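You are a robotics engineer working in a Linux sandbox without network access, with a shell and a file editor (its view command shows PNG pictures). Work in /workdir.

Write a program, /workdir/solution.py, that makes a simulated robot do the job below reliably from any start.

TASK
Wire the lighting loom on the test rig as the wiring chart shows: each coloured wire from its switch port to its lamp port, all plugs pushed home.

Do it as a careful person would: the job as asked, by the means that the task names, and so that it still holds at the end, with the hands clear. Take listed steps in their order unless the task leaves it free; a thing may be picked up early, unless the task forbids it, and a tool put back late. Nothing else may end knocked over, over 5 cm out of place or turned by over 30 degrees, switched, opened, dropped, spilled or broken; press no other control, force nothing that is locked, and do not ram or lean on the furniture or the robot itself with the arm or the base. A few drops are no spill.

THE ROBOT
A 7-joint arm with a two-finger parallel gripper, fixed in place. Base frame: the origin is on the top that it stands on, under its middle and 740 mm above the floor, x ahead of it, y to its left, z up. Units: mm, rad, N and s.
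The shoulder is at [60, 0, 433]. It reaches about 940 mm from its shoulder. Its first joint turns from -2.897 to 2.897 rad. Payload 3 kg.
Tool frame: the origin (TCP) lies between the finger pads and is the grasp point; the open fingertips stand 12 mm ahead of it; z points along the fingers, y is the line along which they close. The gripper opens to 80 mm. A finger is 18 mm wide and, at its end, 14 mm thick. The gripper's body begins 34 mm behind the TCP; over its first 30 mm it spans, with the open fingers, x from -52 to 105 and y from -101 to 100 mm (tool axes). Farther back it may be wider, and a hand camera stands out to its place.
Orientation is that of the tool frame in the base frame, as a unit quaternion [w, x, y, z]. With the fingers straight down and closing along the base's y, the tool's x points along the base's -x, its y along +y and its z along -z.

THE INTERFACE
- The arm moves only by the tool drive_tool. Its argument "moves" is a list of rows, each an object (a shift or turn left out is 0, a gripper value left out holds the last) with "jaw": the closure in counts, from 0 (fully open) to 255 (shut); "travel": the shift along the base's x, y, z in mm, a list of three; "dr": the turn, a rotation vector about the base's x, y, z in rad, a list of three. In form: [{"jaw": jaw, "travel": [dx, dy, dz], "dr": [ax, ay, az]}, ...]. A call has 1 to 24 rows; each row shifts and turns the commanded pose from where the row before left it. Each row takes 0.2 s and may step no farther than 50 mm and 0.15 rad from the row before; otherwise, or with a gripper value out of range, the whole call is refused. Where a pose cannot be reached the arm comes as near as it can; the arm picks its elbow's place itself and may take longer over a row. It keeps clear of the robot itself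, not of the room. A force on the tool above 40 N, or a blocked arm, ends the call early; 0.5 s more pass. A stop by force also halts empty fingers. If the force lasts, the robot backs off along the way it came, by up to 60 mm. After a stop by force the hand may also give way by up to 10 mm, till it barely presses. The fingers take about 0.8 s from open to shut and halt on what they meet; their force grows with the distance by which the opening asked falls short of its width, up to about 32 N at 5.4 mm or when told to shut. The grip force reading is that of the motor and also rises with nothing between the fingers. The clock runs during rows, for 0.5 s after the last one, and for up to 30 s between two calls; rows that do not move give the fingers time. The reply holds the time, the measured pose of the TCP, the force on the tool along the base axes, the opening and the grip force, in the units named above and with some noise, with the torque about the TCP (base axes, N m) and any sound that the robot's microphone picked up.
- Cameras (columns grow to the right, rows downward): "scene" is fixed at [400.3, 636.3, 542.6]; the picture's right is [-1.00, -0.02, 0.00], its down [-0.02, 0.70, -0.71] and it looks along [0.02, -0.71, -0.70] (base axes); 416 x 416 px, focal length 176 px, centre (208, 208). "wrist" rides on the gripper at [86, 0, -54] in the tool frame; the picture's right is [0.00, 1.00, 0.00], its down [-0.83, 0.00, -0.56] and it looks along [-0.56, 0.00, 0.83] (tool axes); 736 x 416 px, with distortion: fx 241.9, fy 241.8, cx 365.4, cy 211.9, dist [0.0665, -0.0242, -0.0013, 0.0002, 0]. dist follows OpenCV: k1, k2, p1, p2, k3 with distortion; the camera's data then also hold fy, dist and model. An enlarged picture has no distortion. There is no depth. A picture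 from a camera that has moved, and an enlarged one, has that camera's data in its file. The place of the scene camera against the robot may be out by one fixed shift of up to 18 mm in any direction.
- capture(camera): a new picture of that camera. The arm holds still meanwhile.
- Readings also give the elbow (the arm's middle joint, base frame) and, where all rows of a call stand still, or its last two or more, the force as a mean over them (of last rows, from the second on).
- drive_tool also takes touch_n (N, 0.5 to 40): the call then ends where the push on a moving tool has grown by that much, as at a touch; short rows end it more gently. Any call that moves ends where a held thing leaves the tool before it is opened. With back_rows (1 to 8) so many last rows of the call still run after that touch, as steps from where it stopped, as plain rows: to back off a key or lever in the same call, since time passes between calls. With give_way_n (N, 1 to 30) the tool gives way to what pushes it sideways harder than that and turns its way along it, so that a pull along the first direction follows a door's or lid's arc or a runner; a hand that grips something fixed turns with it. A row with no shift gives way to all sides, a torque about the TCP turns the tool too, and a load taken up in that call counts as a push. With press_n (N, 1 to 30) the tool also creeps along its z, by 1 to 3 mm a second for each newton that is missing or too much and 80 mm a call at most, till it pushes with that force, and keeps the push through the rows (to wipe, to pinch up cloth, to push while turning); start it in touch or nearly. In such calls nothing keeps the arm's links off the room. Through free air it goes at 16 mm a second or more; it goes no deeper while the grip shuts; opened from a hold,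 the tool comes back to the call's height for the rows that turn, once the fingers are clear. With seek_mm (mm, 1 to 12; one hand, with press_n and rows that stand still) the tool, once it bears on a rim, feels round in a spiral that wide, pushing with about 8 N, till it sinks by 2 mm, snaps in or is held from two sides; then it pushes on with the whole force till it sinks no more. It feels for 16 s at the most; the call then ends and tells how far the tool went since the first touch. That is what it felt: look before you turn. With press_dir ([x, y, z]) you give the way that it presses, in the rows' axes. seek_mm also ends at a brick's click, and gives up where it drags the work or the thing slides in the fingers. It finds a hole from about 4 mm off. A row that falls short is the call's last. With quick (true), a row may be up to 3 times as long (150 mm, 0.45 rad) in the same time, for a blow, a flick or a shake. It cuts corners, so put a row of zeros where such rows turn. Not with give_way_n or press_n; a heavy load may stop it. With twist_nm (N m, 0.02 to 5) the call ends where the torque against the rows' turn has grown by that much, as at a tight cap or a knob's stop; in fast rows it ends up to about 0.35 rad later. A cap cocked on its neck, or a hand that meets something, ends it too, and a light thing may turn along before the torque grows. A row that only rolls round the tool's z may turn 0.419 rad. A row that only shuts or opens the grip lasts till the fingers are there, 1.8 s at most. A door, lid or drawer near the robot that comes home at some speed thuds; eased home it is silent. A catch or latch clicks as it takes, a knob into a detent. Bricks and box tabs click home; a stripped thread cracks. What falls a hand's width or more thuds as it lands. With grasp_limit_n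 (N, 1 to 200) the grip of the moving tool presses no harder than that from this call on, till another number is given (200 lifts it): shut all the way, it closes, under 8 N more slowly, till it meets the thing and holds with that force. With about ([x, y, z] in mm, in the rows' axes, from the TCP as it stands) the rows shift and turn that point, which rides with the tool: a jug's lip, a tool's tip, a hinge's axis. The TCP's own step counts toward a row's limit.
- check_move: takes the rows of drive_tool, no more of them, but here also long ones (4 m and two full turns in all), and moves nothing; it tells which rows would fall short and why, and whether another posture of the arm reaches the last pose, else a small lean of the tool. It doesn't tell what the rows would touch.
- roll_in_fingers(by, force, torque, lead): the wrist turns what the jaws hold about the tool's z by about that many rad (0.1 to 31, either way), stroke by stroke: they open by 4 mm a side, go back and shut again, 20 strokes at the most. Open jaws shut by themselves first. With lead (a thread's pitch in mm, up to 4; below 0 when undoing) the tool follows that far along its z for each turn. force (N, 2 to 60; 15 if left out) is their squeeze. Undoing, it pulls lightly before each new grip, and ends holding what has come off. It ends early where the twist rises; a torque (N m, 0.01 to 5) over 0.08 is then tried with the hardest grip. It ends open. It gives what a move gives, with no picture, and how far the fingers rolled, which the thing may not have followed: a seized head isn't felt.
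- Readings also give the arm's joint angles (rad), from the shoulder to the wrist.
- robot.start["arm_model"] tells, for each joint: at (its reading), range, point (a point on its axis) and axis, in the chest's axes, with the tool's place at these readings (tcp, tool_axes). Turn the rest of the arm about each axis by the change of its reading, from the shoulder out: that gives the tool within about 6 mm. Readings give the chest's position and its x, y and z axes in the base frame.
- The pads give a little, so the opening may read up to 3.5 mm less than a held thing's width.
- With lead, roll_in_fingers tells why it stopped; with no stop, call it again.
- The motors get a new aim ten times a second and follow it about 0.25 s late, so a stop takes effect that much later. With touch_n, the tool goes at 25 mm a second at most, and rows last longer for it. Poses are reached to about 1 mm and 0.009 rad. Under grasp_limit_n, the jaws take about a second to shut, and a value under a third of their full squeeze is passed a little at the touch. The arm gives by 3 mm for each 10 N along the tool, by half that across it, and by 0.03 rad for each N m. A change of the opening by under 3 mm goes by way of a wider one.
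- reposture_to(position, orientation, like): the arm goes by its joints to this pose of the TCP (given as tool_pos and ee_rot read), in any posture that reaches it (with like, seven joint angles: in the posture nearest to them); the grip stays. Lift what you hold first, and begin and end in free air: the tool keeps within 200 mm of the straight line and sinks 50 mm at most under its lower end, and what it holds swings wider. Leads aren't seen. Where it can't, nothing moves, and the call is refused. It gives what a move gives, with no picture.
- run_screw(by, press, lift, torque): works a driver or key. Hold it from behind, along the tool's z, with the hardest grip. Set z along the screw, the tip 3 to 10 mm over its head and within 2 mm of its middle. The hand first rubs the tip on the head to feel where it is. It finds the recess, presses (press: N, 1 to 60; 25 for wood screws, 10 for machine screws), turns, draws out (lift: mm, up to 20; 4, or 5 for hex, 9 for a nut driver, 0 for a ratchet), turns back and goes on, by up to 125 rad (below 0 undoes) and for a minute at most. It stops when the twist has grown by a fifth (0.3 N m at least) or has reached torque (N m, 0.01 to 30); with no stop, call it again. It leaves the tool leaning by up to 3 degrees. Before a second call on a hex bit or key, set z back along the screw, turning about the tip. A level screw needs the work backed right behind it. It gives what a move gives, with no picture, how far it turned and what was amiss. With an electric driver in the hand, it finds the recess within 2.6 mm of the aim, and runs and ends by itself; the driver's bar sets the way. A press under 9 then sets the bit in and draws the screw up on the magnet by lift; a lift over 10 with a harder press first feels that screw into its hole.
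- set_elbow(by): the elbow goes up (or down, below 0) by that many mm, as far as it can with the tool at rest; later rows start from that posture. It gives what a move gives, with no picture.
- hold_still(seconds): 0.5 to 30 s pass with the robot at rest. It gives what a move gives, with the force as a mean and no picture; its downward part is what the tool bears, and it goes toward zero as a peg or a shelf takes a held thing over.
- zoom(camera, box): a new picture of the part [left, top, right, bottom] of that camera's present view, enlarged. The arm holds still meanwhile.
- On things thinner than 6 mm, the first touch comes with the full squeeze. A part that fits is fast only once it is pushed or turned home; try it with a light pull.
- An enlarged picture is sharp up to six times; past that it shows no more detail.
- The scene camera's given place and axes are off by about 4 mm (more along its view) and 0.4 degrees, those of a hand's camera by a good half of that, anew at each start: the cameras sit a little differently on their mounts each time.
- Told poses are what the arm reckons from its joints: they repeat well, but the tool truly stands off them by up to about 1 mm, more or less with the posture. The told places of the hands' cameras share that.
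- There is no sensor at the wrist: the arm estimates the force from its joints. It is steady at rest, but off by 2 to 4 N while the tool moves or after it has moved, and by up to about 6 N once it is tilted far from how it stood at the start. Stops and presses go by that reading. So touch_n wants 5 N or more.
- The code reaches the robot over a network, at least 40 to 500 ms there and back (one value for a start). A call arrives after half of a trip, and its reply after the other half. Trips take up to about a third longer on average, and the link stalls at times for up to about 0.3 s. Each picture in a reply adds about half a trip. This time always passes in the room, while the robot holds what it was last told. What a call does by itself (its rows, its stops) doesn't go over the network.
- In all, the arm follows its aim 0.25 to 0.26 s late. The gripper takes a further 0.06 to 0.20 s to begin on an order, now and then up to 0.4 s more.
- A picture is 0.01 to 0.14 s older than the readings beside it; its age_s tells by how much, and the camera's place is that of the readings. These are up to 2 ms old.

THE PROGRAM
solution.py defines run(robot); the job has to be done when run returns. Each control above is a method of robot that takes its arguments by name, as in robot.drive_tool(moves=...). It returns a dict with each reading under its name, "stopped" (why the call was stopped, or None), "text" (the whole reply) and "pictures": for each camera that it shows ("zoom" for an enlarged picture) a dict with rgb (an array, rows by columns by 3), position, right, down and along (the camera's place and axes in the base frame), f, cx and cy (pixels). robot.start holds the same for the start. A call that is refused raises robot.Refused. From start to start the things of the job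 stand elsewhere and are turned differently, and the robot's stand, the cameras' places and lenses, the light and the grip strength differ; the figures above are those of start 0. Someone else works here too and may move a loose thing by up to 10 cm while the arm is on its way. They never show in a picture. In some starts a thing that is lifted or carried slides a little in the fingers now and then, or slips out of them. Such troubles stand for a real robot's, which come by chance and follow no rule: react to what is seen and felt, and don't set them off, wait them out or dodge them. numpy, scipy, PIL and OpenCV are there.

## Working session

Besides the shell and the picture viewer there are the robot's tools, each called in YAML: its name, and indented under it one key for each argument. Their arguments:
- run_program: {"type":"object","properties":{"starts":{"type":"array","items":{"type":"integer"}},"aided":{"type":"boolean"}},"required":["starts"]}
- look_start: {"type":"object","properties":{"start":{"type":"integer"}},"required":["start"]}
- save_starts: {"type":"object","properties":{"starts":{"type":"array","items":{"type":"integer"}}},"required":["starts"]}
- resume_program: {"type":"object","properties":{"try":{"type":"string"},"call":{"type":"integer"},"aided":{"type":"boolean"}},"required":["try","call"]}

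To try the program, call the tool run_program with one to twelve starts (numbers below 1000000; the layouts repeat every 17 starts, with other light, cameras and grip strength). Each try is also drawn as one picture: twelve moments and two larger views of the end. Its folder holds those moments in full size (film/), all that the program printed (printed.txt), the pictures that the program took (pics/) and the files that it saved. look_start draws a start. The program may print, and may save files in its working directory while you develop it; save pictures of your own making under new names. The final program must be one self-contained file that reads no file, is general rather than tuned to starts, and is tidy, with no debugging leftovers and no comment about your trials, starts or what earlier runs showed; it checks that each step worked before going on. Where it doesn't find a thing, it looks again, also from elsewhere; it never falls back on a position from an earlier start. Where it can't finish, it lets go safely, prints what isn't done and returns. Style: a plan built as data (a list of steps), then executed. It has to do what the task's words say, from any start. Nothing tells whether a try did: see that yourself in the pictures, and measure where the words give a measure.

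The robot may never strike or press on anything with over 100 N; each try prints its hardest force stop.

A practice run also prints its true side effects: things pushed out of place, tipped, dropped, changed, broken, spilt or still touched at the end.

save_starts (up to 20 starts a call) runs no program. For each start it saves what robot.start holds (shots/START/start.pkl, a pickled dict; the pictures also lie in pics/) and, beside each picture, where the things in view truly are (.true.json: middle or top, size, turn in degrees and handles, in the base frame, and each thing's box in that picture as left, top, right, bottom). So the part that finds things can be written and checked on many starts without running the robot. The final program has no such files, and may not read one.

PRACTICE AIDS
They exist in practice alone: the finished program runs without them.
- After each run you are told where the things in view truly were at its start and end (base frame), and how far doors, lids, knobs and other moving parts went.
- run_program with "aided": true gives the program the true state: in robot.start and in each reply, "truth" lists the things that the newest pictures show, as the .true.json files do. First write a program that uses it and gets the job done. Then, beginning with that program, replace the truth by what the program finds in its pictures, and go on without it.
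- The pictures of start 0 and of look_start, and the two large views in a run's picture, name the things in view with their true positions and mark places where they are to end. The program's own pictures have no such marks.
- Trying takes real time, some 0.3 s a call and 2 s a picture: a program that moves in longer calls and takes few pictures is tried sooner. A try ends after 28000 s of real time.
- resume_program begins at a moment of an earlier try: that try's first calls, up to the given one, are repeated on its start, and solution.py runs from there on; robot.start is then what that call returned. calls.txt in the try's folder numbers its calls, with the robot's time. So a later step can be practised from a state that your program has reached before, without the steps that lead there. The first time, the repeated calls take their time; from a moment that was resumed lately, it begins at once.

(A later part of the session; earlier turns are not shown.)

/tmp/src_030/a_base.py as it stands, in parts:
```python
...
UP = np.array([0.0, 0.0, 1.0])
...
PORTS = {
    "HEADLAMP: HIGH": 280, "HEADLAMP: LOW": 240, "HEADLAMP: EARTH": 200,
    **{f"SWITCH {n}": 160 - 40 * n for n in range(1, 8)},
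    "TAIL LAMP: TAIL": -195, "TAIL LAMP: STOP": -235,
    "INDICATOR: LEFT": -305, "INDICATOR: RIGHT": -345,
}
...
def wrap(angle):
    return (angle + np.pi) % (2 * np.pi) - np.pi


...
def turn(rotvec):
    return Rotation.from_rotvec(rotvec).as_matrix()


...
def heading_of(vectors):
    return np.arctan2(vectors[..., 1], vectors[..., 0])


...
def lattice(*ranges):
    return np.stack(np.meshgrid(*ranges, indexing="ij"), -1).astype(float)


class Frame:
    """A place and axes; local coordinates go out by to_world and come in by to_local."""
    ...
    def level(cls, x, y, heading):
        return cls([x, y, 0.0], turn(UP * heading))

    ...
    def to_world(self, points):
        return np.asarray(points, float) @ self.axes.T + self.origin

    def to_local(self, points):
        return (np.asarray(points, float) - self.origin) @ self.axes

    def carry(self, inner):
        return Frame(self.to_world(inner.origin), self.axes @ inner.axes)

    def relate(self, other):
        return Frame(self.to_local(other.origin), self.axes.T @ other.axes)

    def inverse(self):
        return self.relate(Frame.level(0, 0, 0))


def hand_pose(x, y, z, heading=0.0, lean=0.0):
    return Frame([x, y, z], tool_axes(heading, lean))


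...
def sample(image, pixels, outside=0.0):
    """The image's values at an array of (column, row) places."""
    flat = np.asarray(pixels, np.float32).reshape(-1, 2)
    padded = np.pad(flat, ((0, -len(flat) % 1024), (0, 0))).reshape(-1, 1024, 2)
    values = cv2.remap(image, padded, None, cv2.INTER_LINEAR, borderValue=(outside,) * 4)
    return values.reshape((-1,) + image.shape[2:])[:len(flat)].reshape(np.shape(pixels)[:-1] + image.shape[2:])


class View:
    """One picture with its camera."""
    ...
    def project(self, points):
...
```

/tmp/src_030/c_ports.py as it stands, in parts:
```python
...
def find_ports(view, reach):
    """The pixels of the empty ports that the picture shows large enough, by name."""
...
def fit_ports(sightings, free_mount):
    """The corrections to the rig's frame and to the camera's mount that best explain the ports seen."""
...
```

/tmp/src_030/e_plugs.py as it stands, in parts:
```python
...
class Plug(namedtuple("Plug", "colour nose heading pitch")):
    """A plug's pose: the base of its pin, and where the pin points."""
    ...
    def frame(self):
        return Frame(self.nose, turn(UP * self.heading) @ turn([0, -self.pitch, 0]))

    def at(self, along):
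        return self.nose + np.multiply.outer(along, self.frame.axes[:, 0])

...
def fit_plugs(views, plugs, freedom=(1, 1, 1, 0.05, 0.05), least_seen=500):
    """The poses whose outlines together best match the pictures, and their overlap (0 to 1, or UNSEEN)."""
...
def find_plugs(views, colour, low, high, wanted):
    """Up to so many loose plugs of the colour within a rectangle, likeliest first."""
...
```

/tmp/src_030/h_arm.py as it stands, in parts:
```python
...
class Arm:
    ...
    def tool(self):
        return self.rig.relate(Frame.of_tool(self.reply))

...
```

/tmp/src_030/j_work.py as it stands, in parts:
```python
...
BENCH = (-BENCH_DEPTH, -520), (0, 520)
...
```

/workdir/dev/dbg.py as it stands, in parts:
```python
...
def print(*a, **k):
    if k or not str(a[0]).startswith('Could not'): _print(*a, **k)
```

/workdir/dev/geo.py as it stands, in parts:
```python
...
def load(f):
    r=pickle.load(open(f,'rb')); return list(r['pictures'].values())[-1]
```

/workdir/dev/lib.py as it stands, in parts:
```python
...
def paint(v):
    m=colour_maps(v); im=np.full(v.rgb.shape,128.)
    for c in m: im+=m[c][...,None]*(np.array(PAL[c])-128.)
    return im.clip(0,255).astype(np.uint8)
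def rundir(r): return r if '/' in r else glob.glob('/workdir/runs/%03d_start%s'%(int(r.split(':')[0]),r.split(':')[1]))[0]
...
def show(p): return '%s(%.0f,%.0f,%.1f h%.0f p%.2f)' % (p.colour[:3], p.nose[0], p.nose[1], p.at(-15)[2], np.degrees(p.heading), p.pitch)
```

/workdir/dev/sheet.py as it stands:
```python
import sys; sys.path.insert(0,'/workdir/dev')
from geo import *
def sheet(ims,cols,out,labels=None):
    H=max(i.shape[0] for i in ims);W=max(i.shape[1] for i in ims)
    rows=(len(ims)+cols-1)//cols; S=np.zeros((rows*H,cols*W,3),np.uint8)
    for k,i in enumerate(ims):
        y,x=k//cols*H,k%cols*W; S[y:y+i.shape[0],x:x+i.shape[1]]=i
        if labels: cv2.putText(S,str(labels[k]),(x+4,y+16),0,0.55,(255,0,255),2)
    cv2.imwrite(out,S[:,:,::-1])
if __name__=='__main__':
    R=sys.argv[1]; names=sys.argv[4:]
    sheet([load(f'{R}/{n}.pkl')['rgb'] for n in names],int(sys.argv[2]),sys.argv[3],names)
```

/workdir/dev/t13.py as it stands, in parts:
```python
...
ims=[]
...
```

View /tmp/a.png

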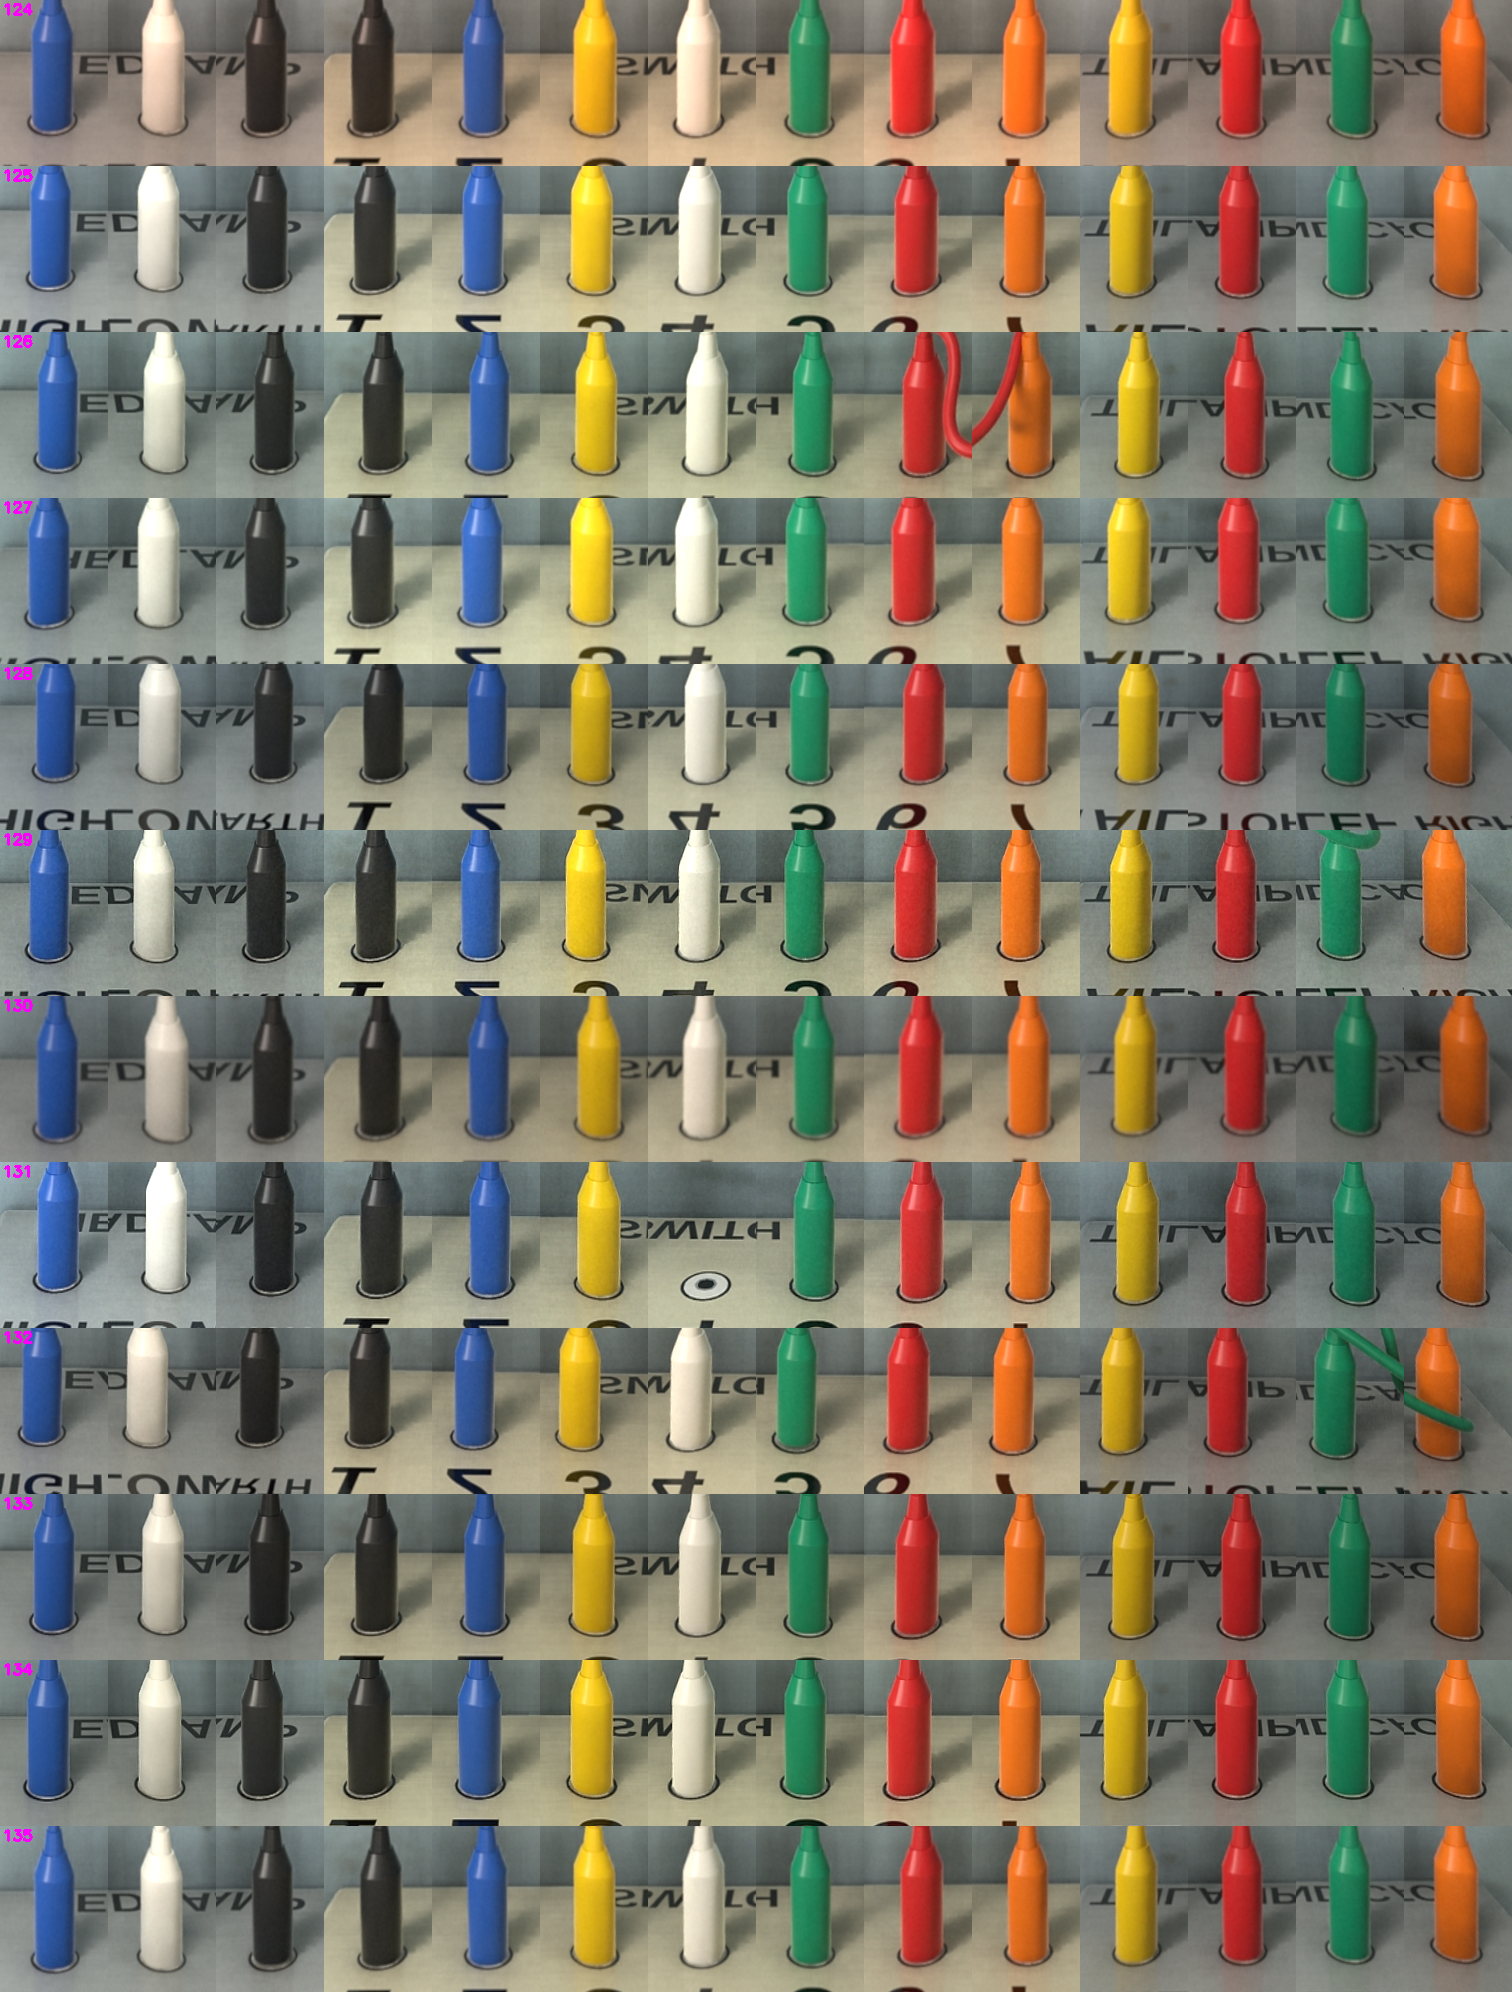

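```bash
cd /workdir/runs/030_start131; ls pics | grep zoom.png | sort -n | tr '\n' ' '; cat > /workdir/dev/mz.py <<'E'
# mz.py FOLDER n n n ... : montage of the pictures with these numbers
import sys,glob,cv2,numpy as np
d=sys.argv[1]; ims=[]
for n in sys.argv[2:]:
    f=glob.glob(f'/workdir/runs/{d}/pics/{int(n):03d}_*.png')[0]; im=cv2.imread(f); s=min(500/im.shape[1],330/im.shape[0])
    im=cv2.resize(im,None,fx=s,fy=s,interpolation=cv2.INTER_AREA); c=np.zeros((330,500,3),np.uint8); c[:im.shape[0],:im.shape[1]]=im[:330,:500]
    cv2.putText(c,n,(4,20),0,.7,(255,0,255),2); ims.append(c)
while len(ims)%3: ims.append(ims[0]*0)
cv2.imwrite('/tmp/a.png',np.vstack([np.hstack(ims[k:k+3]) for k in range(0,len(ims),3)]))
E
```

```text
028_zoom.png 065_zoom.png 094_zoom.png 155_zoom.png 238_zoom.png 264_zoom.png 293_zoom.png 319_zoom.png 345_zoom.png 370_zoom.png 505_zoom.png 537_zoom.png 567_zoom.png 574_zoom.png 577_zoom.png 580_zoom.png 582_zoom.png 585_zoom.png 587_zoom.png 589_zoom.png 608_zoom.png 634_zoom.png 641_zoom.png 644_zoom.png 647_zoom.png 650_zoom.png 652_zoom.png 654_zoom.png 656_zoom.png 678_zoom.png 680_zoom.png 683_zoom.png 685_zoom.png 687_zoom.png 689_zoom.png 691_zoom.png 1203_zoom.png 1220_zoom.png 1328_zoom.png 1335_zoom.png 1353_zoom.png 1355_zoom.png 1357_zoom.png 1359_zoom.png 1361_zoom.png 1363_zoom.png 1365_zoom.png 1387_zoom.png 1389_zoom.png 1391_zoom.png 1393_zoom.png 1395_zoom.png 1397_zoom.png 1399_zoom.png 1422_zoom.png 1430_zoom.png 1534_zoom.png 1551_zoom.png 1652_zoom.png 1669_zoom.png 1761_zoom.png 1768_zoom.png 1811_zoom.png 1814_zoom.png 1817_zoom.png 1819_zoom.png 1821_zoom.png 1823_zoom.png 1825_zoom.png 
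```

View /workdir/runs/030_start131/film.png

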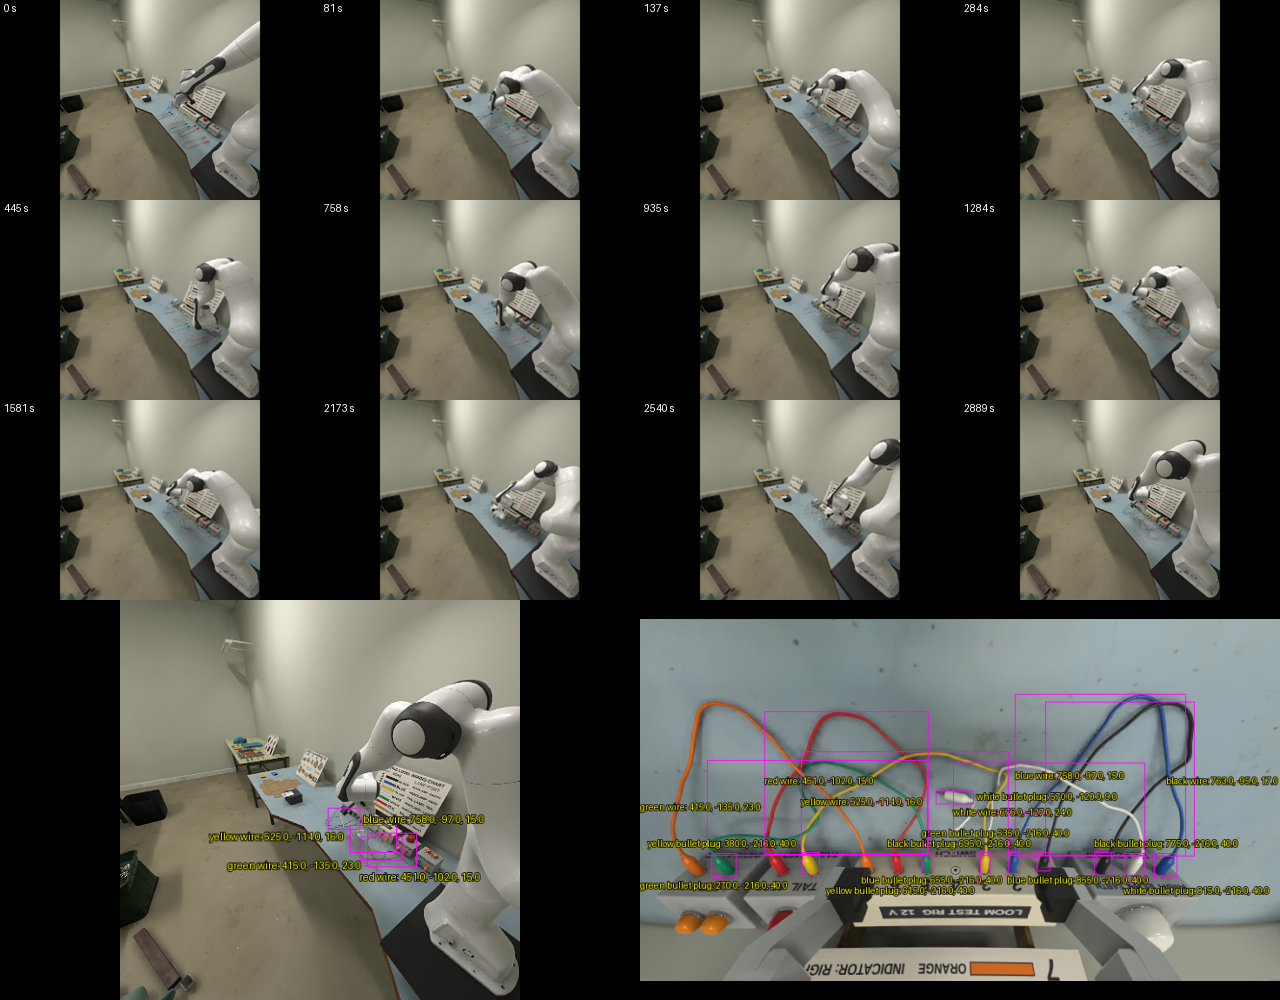

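```bash
cd /workdir; python3 dev/mz.py 030_start131 567 608 634 1203 1220 1328 1335 1422 1430 1534 1551 1652 1669 1761 1768
```

```text
(no output)
```

View /tmp/a.png

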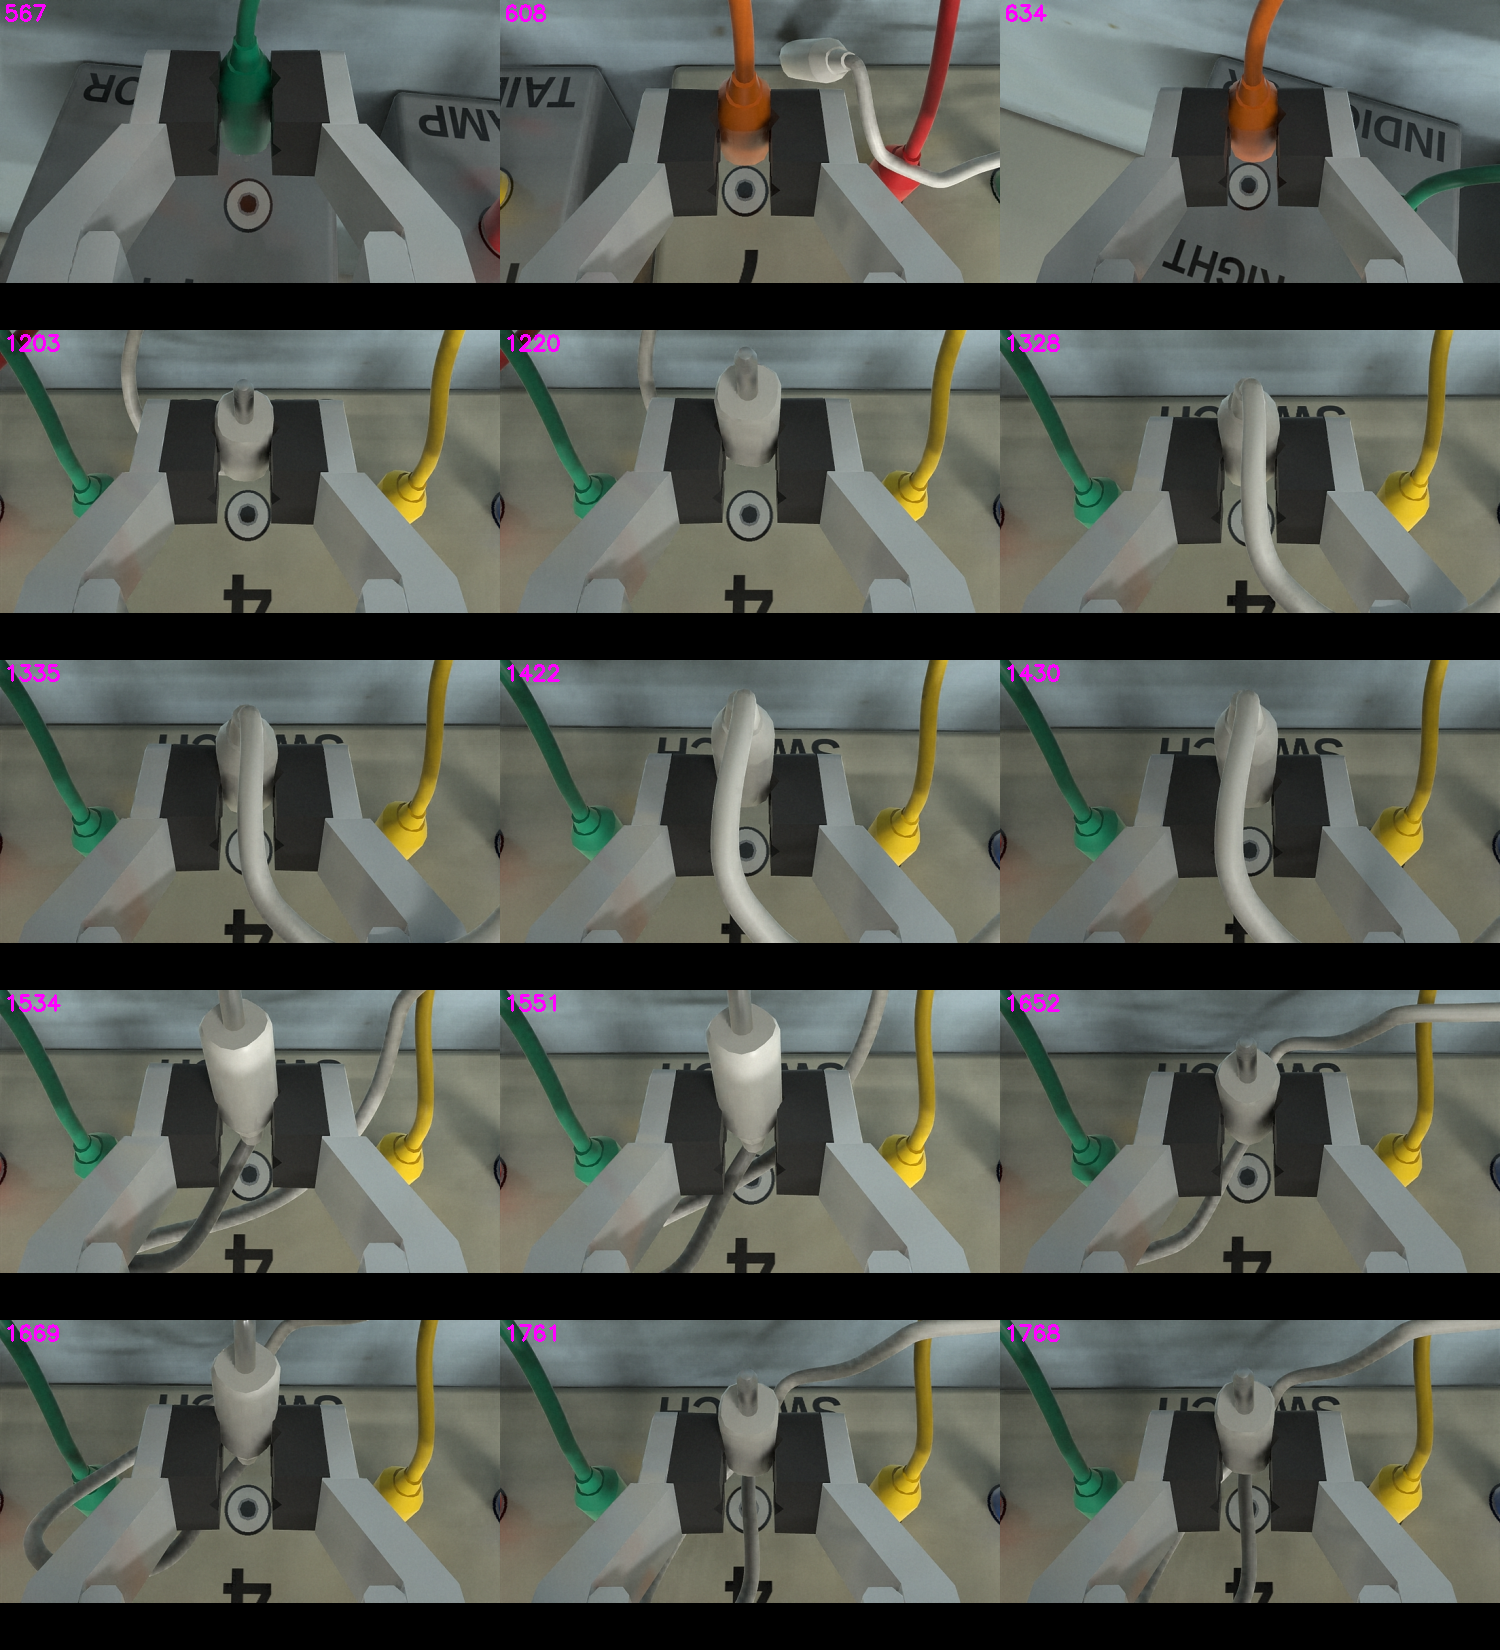

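```bash
cd /workdir/dev; cat > conv.py <<'E'
# conv.py RUN START: makes vNNN.pk-like views from a final build's pics (numbered as the pics), with calibration redone
from lib import *
def pic(f):
    j=json.load(open(f[:-3]+'json')); j['rgb']=cv2.imread(f)[...,::-1]; return View(j)
def num(f): return int(os.path.basename(f).split('_')[0])
TFC=Frame([86,0,-54],Rotation.from_matrix(np.array([[0,1,0],[-0.829,0,-0.559],[-0.559,0,0.829]]).T).as_matrix()).inverse()
class Run:
    def __init__(s,r):
        s.d=rundir(r); s.f={num(f):f for f in glob.glob(s.d+'/pics/*.png') if 'scene' not in f}
        s.z=sorted(n for n in s.f if 'zoom' in s.f[n]); s.w=sorted(n for n in s.f if 'wrist' in s.f[n])
        V=[pic(s.f[n]) for n in s.z[-7:]]
        h=heading_of(V[4].camera.origin-V[1].camera.origin)-np.pi/2
        o=V[3].camera.origin-turn(UP*h)@hand_pose(-45,-30,170,lean=-0.2).to_world([86,0,-54]); s.rig=Frame.level(o[0],o[1],h); s.mount=Frame.level(0,0,0)
        views=[s.v(n) for n in [n for n in s.w if n<s.z[0]][-6:]]
        c,m,e=fit_ports([(v,p) for v in views if len(p:=find_ports(v,10))>3],True); s.rig=s.rig.carry(c); s.mount=m; s.err=e
    def v(s,n,opening=80):
        v=pic(s.f[n]); v.base,v.camera=s.rig.inverse(),s.rig.relate(v.camera); v.tool=v.camera.carry(TFC); v.opening=opening; v.camera=v.camera.carry(s.mount); return v
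    def triples(s):
        out=[]
        pos={n:s.rig.to_local(json.load(open(s.f[n][:-3]+'json'))['position']) for n in s.w}
        for a,b,c in zip(s.w,s.w[1:],s.w[2:]):
            if np.linalg.norm(pos[b]-pos[a]-[-65,60,0])<8 and np.linalg.norm(pos[c]-pos[b]-[65,60,0])<8: out.append((a,b,c))
        return out
E
cat > t1.py <<'E'
from conv import *
R=Run('30:131'); print(R.err); T=[t for t in R.triples() if t[0]>660]; ims=[]
def flipped(p): return Plug(p.colour,p.at(-29),wrap(p.heading+np.pi),-p.pitch)
for t in T:
    V=[R.v(n) for n in t]; m=V[1].tool.origin+[20,0,0]
    P=find_plugs(V,'white',np.maximum(m[:2]-130,BENCH[0]),m+130,1)
    if not P: print(t,'none'); continue
    (a,),la=fit_plugs(V,P); (b,),lb=fit_plugs(V,[flipped(P[0])]); print(t[0],show(a),round(la,2),show(b),round(lb,2))
    row=[]
    for v in V[:2]:
        g=a.frame.to_world(lattice(np.arange(-60,32,.4),np.arange(-14,14,.4),[0])[:,:,0]); px=v.project(g)
        row+=[sample(v.rgb,px),sample(np.float32(paint(v)),px)]
    im=np.hstack(row[:2]).astype(np.uint8).copy(); cv2.putText(im,'%d %.2f %.2f'%(t[0],la,lb),(2,12),0,.42,(255,0,255),1); ims.append(im)
while len(ims)%11: ims.append(ims[0]*0)
cv2.imwrite('/tmp/a.png',np.vstack([np.hstack(ims[k:k+11]) for k in range(0,len(ims),11)])[...,::-1])
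E
time python3 t1.py
```

```text
0.058238363700907014
693 whi(-44,-96,15.4 h164 p0.47) 0.65 whi(-19,-103,15.4 h-16 p-0.48) 0.64
699 whi(-19,-104,14.4 h-17 p-0.48) 0.81 whi(-47,-96,16.6 h162 p0.47) 0.75
(728, 730, 732) none
(756, 759, 761) none
(781, 783, 785) none
(810, 812, 814) none
(816, 818, 820) none
(842, 844, 846) none
(871, 873, 875) none
(878, 880, 882) none
(903, 905, 907) none
919 whi(-100,11,17.3 h-91 p-0.70) 0.83 whi(-100,33,17.4 h89 p0.71) 0.79
945 whi(-105,19,11.0 h-106 p-0.45) 0.79 whi(-99,43,10.8 h78 p0.61) 0.75
(972, 974, 976) none
(1000, 1002, 1004) none
(1006, 1008, 1010) none
(1031, 1033, 1035) none
(1059, 1062, 1064) none
(1066, 1068, 1070) none
(1090, 1092, 1094) none
(1119, 1121, 1123) none
(1125, 1127, 1129) none
1149 whi(-161,115,15.2 h-98 p-0.09) 0.76 whi(-155,150,13.7 h82 p0.18) 0.81
1155 whi(-159,116,9.5 h-94 p-0.32) 0.73 whi(-157,145,10.1 h85 p0.33) 0.78
1182 whi(-112,82,8.4 h-52 p-0.25) 0.71 whi(-131,106,8.4 h128 p0.29) 0.8
1238 whi(-103,39,21.4 h165 p-0.68) 0.71 whi(-78,31,24.2 h-19 p0.66) 0.64
1258 whi(-99,31,19.6 h-165 p-0.65) 0.75 whi(-74,38,20.4 h13 p0.61) 0.69
1279 whi(-106,37,16.9 h-173 p-0.50) 0.74 whi(-77,40,17.9 h5 p0.43) 0.69
1307 whi(-113,-7,7.0 h-31 p-0.10) 0.76 whi(-140,10,7.6 h149 p0.12) 0.68
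1401 whi(-89,-2,7.6 h-5 p-0.05) 0.76 whi(-122,1,7.3 h174 p-0.02) 0.69
1447 whi(-96,-2,7.0 h-6 p-0.08) 0.76 whi(-130,2,6.5 h174 p-0.03) 0.68
1479 whi(-82,1,7.2 h-2 p-0.04) 0.76 whi(-114,2,7.2 h177 p0.01) 0.69
1494 whi(-129,36,6.8 h167 p0.04) 0.7 whi(-95,28,6.7 h-11 p-0.06) 0.77
1569 whi(-123,-3,6.5 h-163 p0.00) 0.77 whi(-93,7,6.4 h19 p-0.01) 0.7
1596 whi(-121,-15,8.3 h-72 p-0.08) 0.78 whi(-131,15,8.5 h109 p0.07) 0.71
1625 whi(-126,8,7.0 h127 p0.02) 0.71 whi(-107,-17,6.8 h-54 p-0.01) 0.78
1686 whi(-121,-15,8.9 h-125 p-0.20) 0.77 whi(-103,12,9.3 h56 p0.10) 0.72
1707 whi(-108,-22,6.6 h-95 p-0.01) 0.79 whi(-105,11,5.2 h84 p-0.09) 0.72
1733 whi(-144,4,6.3 h138 p0.01) 0.76 whi(-119,-17,6.4 h-40 p-0.07) 0.8
1786 whi(-114,-10,9.7 h-119 p-0.26) 0.78 whi(-98,19,10.2 h61 p0.18) 0.7
real	1m4.693s
user	1m52.846s
sys	0m0.336s
```

View /tmp/a.png

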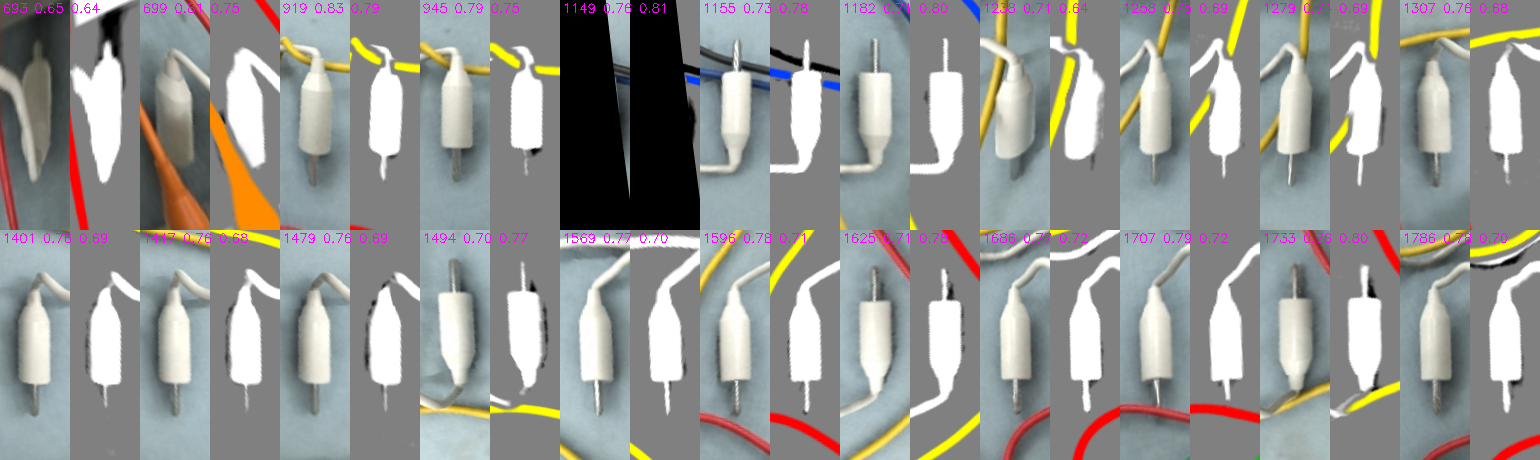

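```bash
cd /workdir/dev; cat > t2.py <<'E'
from conv import *
R=Run('30:131'); ims=[]
for n in (730,759,783,812,818,844,873,880,905,974,1002,1008,1033,1062,1068,1092,1121,1127):
    v=R.v(n); im=cv2.resize(v.rgb[20:330,130:600].astype(np.uint8),(500,330)); cv2.putText(im,str(n),(2,18),0,.6,(255,0,255),2); ims.append(cv2.resize(im,(380,250),interpolation=cv2.INTER_AREA))
while len(ims)%4: ims.append(ims[0]*0)
cv2.imwrite('/tmp/a.png',np.vstack([np.hstack(ims[k:k+4]) for k in range(0,len(ims),4)])[...,::-1])
E
python3 t2.py
```

```text
(no output)
```

View /tmp/a.png

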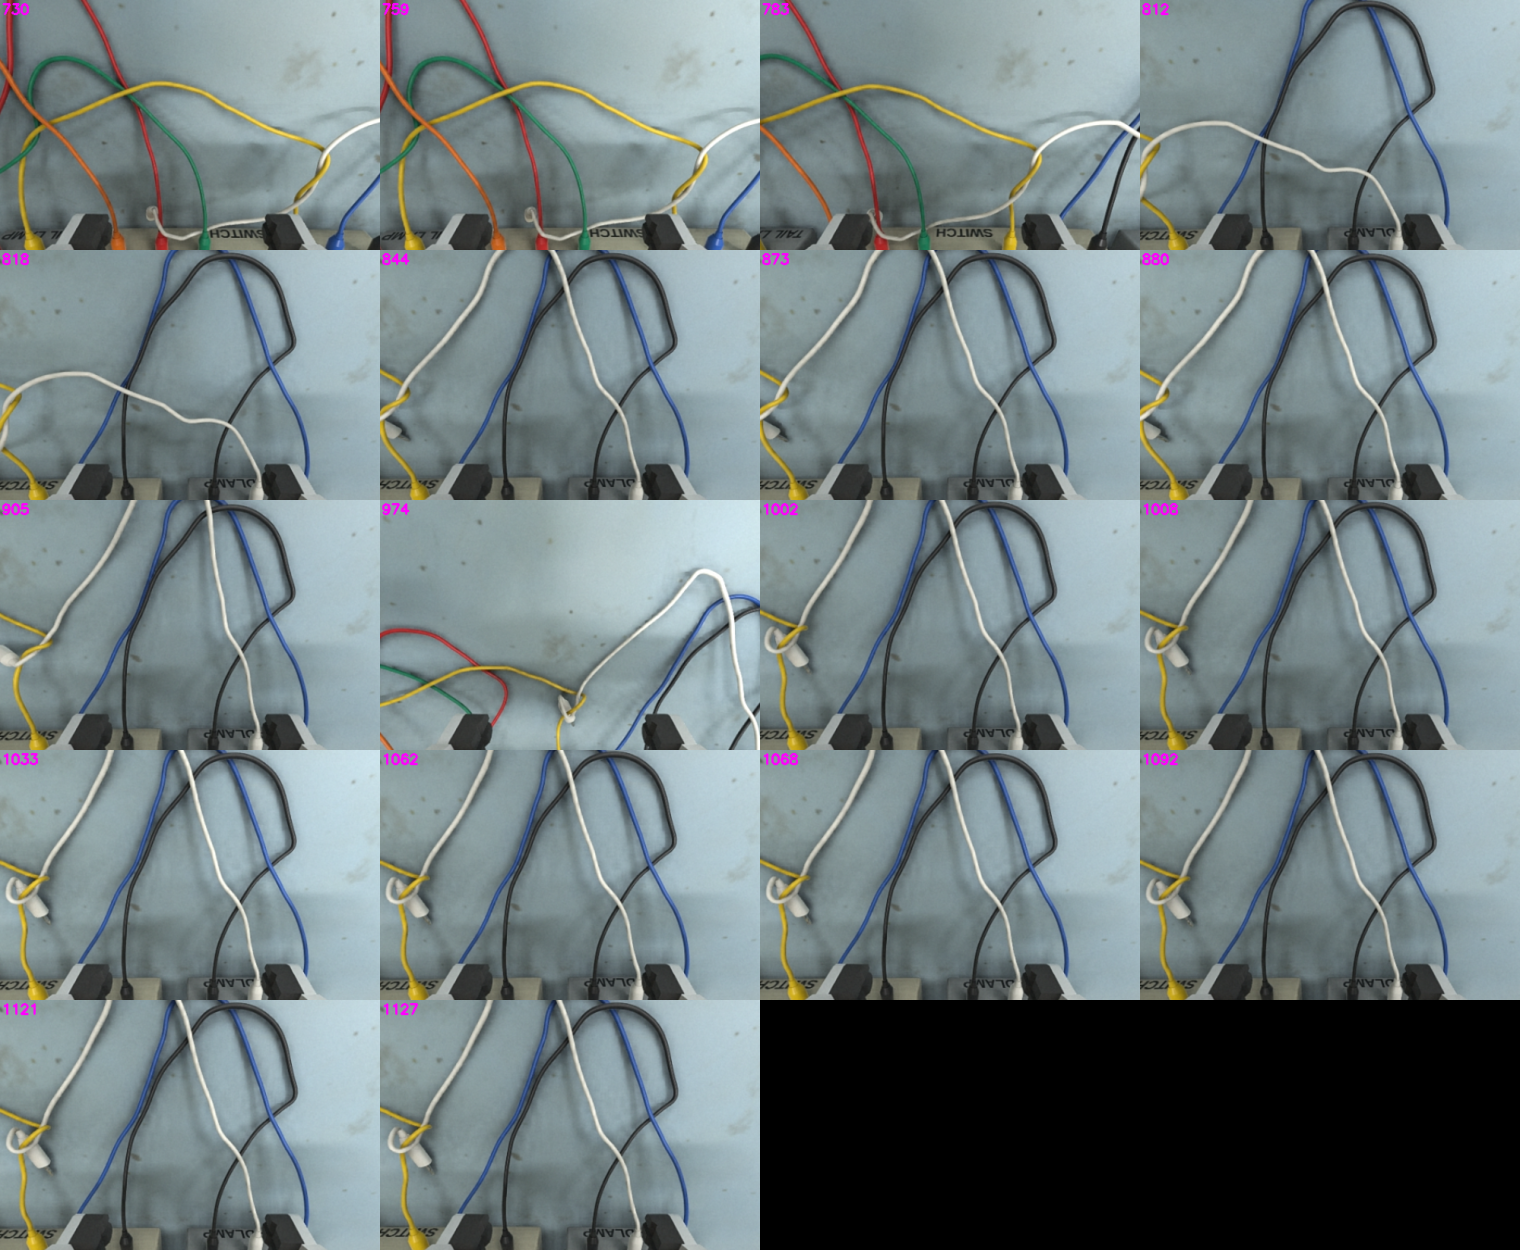

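```bash
cd /workdir/dev; cat > t3.py <<'E'
from conv import *
R=Run('30:131')
hi=[n for n in R.w if n>690 and R.v(n).tool.origin[2]>170]
print(hi)
for k in range(0,len(hi),5):
    V=[R.v(n) for n in hi[k:k+5]]
    P=find_plugs(V,'white',*BENCH,1); print(hi[k],V[0].tool.origin.round(),[(show(p),round(fit_plugs(V,[p])[1],2)) for p in P])
for t in [t for t in R.triples() if 720<t[0]<1130]:
    V=[R.v(n) for n in t]; m=V[1].tool.origin+[20,0,0]; o=[]
    for dx,dy in((0,0),(40,0),(40,60)):
        mm=m+[dx,dy,0]; o+=[show(p) for p in find_plugs(V,'white',np.maximum(mm[:2]-130,BENCH[0]),mm+130,1)]
    print(t[0],m.round(),o)
E
python3 t3.py
```

```text
[734, 736, 738, 740, 742, 744, 746, 748, 750, 752, 754, 787, 789, 791, 793, 795, 798, 800, 802, 804, 806, 808, 848, 850, 852, 854, 856, 858, 860, 862, 864, 866, 868, 909, 911, 913, 915, 917, 978, 980, 982, 984, 986, 988, 990, 992, 994, 996, 998, 1037, 1039, 1041, 1043, 1045, 1047, 1049, 1051, 1053, 1055, 1057, 1096, 1098, 1100, 1102, 1104, 1106, 1108, 1110, 1112, 1114, 1116]
734 [-119. -240.  190.] []
744 [-39. 231. 191.] []
754 [ -59. -289.  191.] []
795 [-118.  267.  190.] [('whi(-12,243,40.5 h10 p0.15)', np.float64(0.68))]
806 [ -38. -150.  191.] []
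854 [-169.  151.  190.] []
864 [-229.  -20.  191.] []
913 [-118.   20.  191.] []
982 [-118.   20.  191.] [('whi(-12,242,45.3 h8 p0.33)', np.float64(0.76))]
992 [-39. 110. 191.] [('whi(-13,239,42.1 h1 p0.32)', np.float64(0.69))]
1039 [-169. -110.  191.] [('whi(-12,243,45.7 h8 p0.34)', np.float64(0.78))]
1049 [-229.  240.  191.] [('whi(-11,239,43.6 h4 p0.23)', np.float64(0.7))]
1096 [-119. -240.  191.] []
1106 [-39. 231. 191.] [('whi(-14,241,41.3 h8 p0.16)', np.float64(0.73))]
1116 [ -59. -289.  191.] []
728 [-76. -56. 106.] []
756 [-77. -56. 106.] []
781 [-76. -18. 106.] []
810 [-75. 178. 105.] []
816 [-76. 177. 105.] []
842 [-76. 177. 106.] []
871 [-76. 177. 106.] []
878 [-76. 177. 106.] []
903 [-77. 177. 106.] []
919 [-99.  24. 106.] ['whi(-100,11,17.3 h-91 p-0.71)', 'whi(-100,11,17.2 h-91 p-0.70)', 'whi(-100,11,17.2 h-91 p-0.70)']
945 [-99.  23. 106.] ['whi(-105,19,11.0 h-106 p-0.44)', 'whi(-105,19,11.0 h-105 p-0.46)', 'whi(-105,19,11.0 h-105 p-0.46)']
972 [-145.   44.  105.] []
1000 [-76. 178. 106.] []
1006 [-75. 177. 105.] []
1031 [-76. 178. 106.] []
1059 [-75. 177. 106.] []
1066 [-76. 177. 106.] []
1090 [-76. 177. 106.] []
1119 [-76. 177. 105.] []
1125 [-76. 177. 106.] []
```

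```bash
cd /workdir/dev; cat > t4.py <<'E'
from conv import *
ims=[]
for r in ('30:125','30:126','30:130','30:129','30:134','28:92','28:101','28:112'):
    R=Run(r); L=[]
    for n in R.z[1:]:
        v=R.v(n)
        if v.tool.origin[2]<70: L.append((n,min(PORTS,key=lambda p:abs(PORTS[p]-v.tool.origin[1])),v))
    c=Counter(p for _,p,_ in L)
    for n,p,v in L:
        if c[p]>2:
            h,w=v.rgb.shape[:2]; im=cv2.resize((v.rgb[:,w//4:3*w//4]*1.3).clip(0,255).astype(np.uint8),(188,212),interpolation=cv2.INTER_AREA)
            cv2.putText(im,'%s %d'%(r[3:],n),(2,14),0,.5,(255,0,255),2); cv2.putText(im,'z%.0f l%.2f'%(v.tool.origin[2],np.arcsin(v.tool.axes[0,2])),(2,205),0,.5,(255,0,255),2); ims.append(im)
while len(ims)%8: ims.append(ims[0]*0)
cv2.imwrite('/tmp/a.png',np.vstack([np.hstack(ims[k:k+8]) for k in range(0,len(ims),8)])[...,::-1])
E
python3 t4.py
```

```text
(no output)
```

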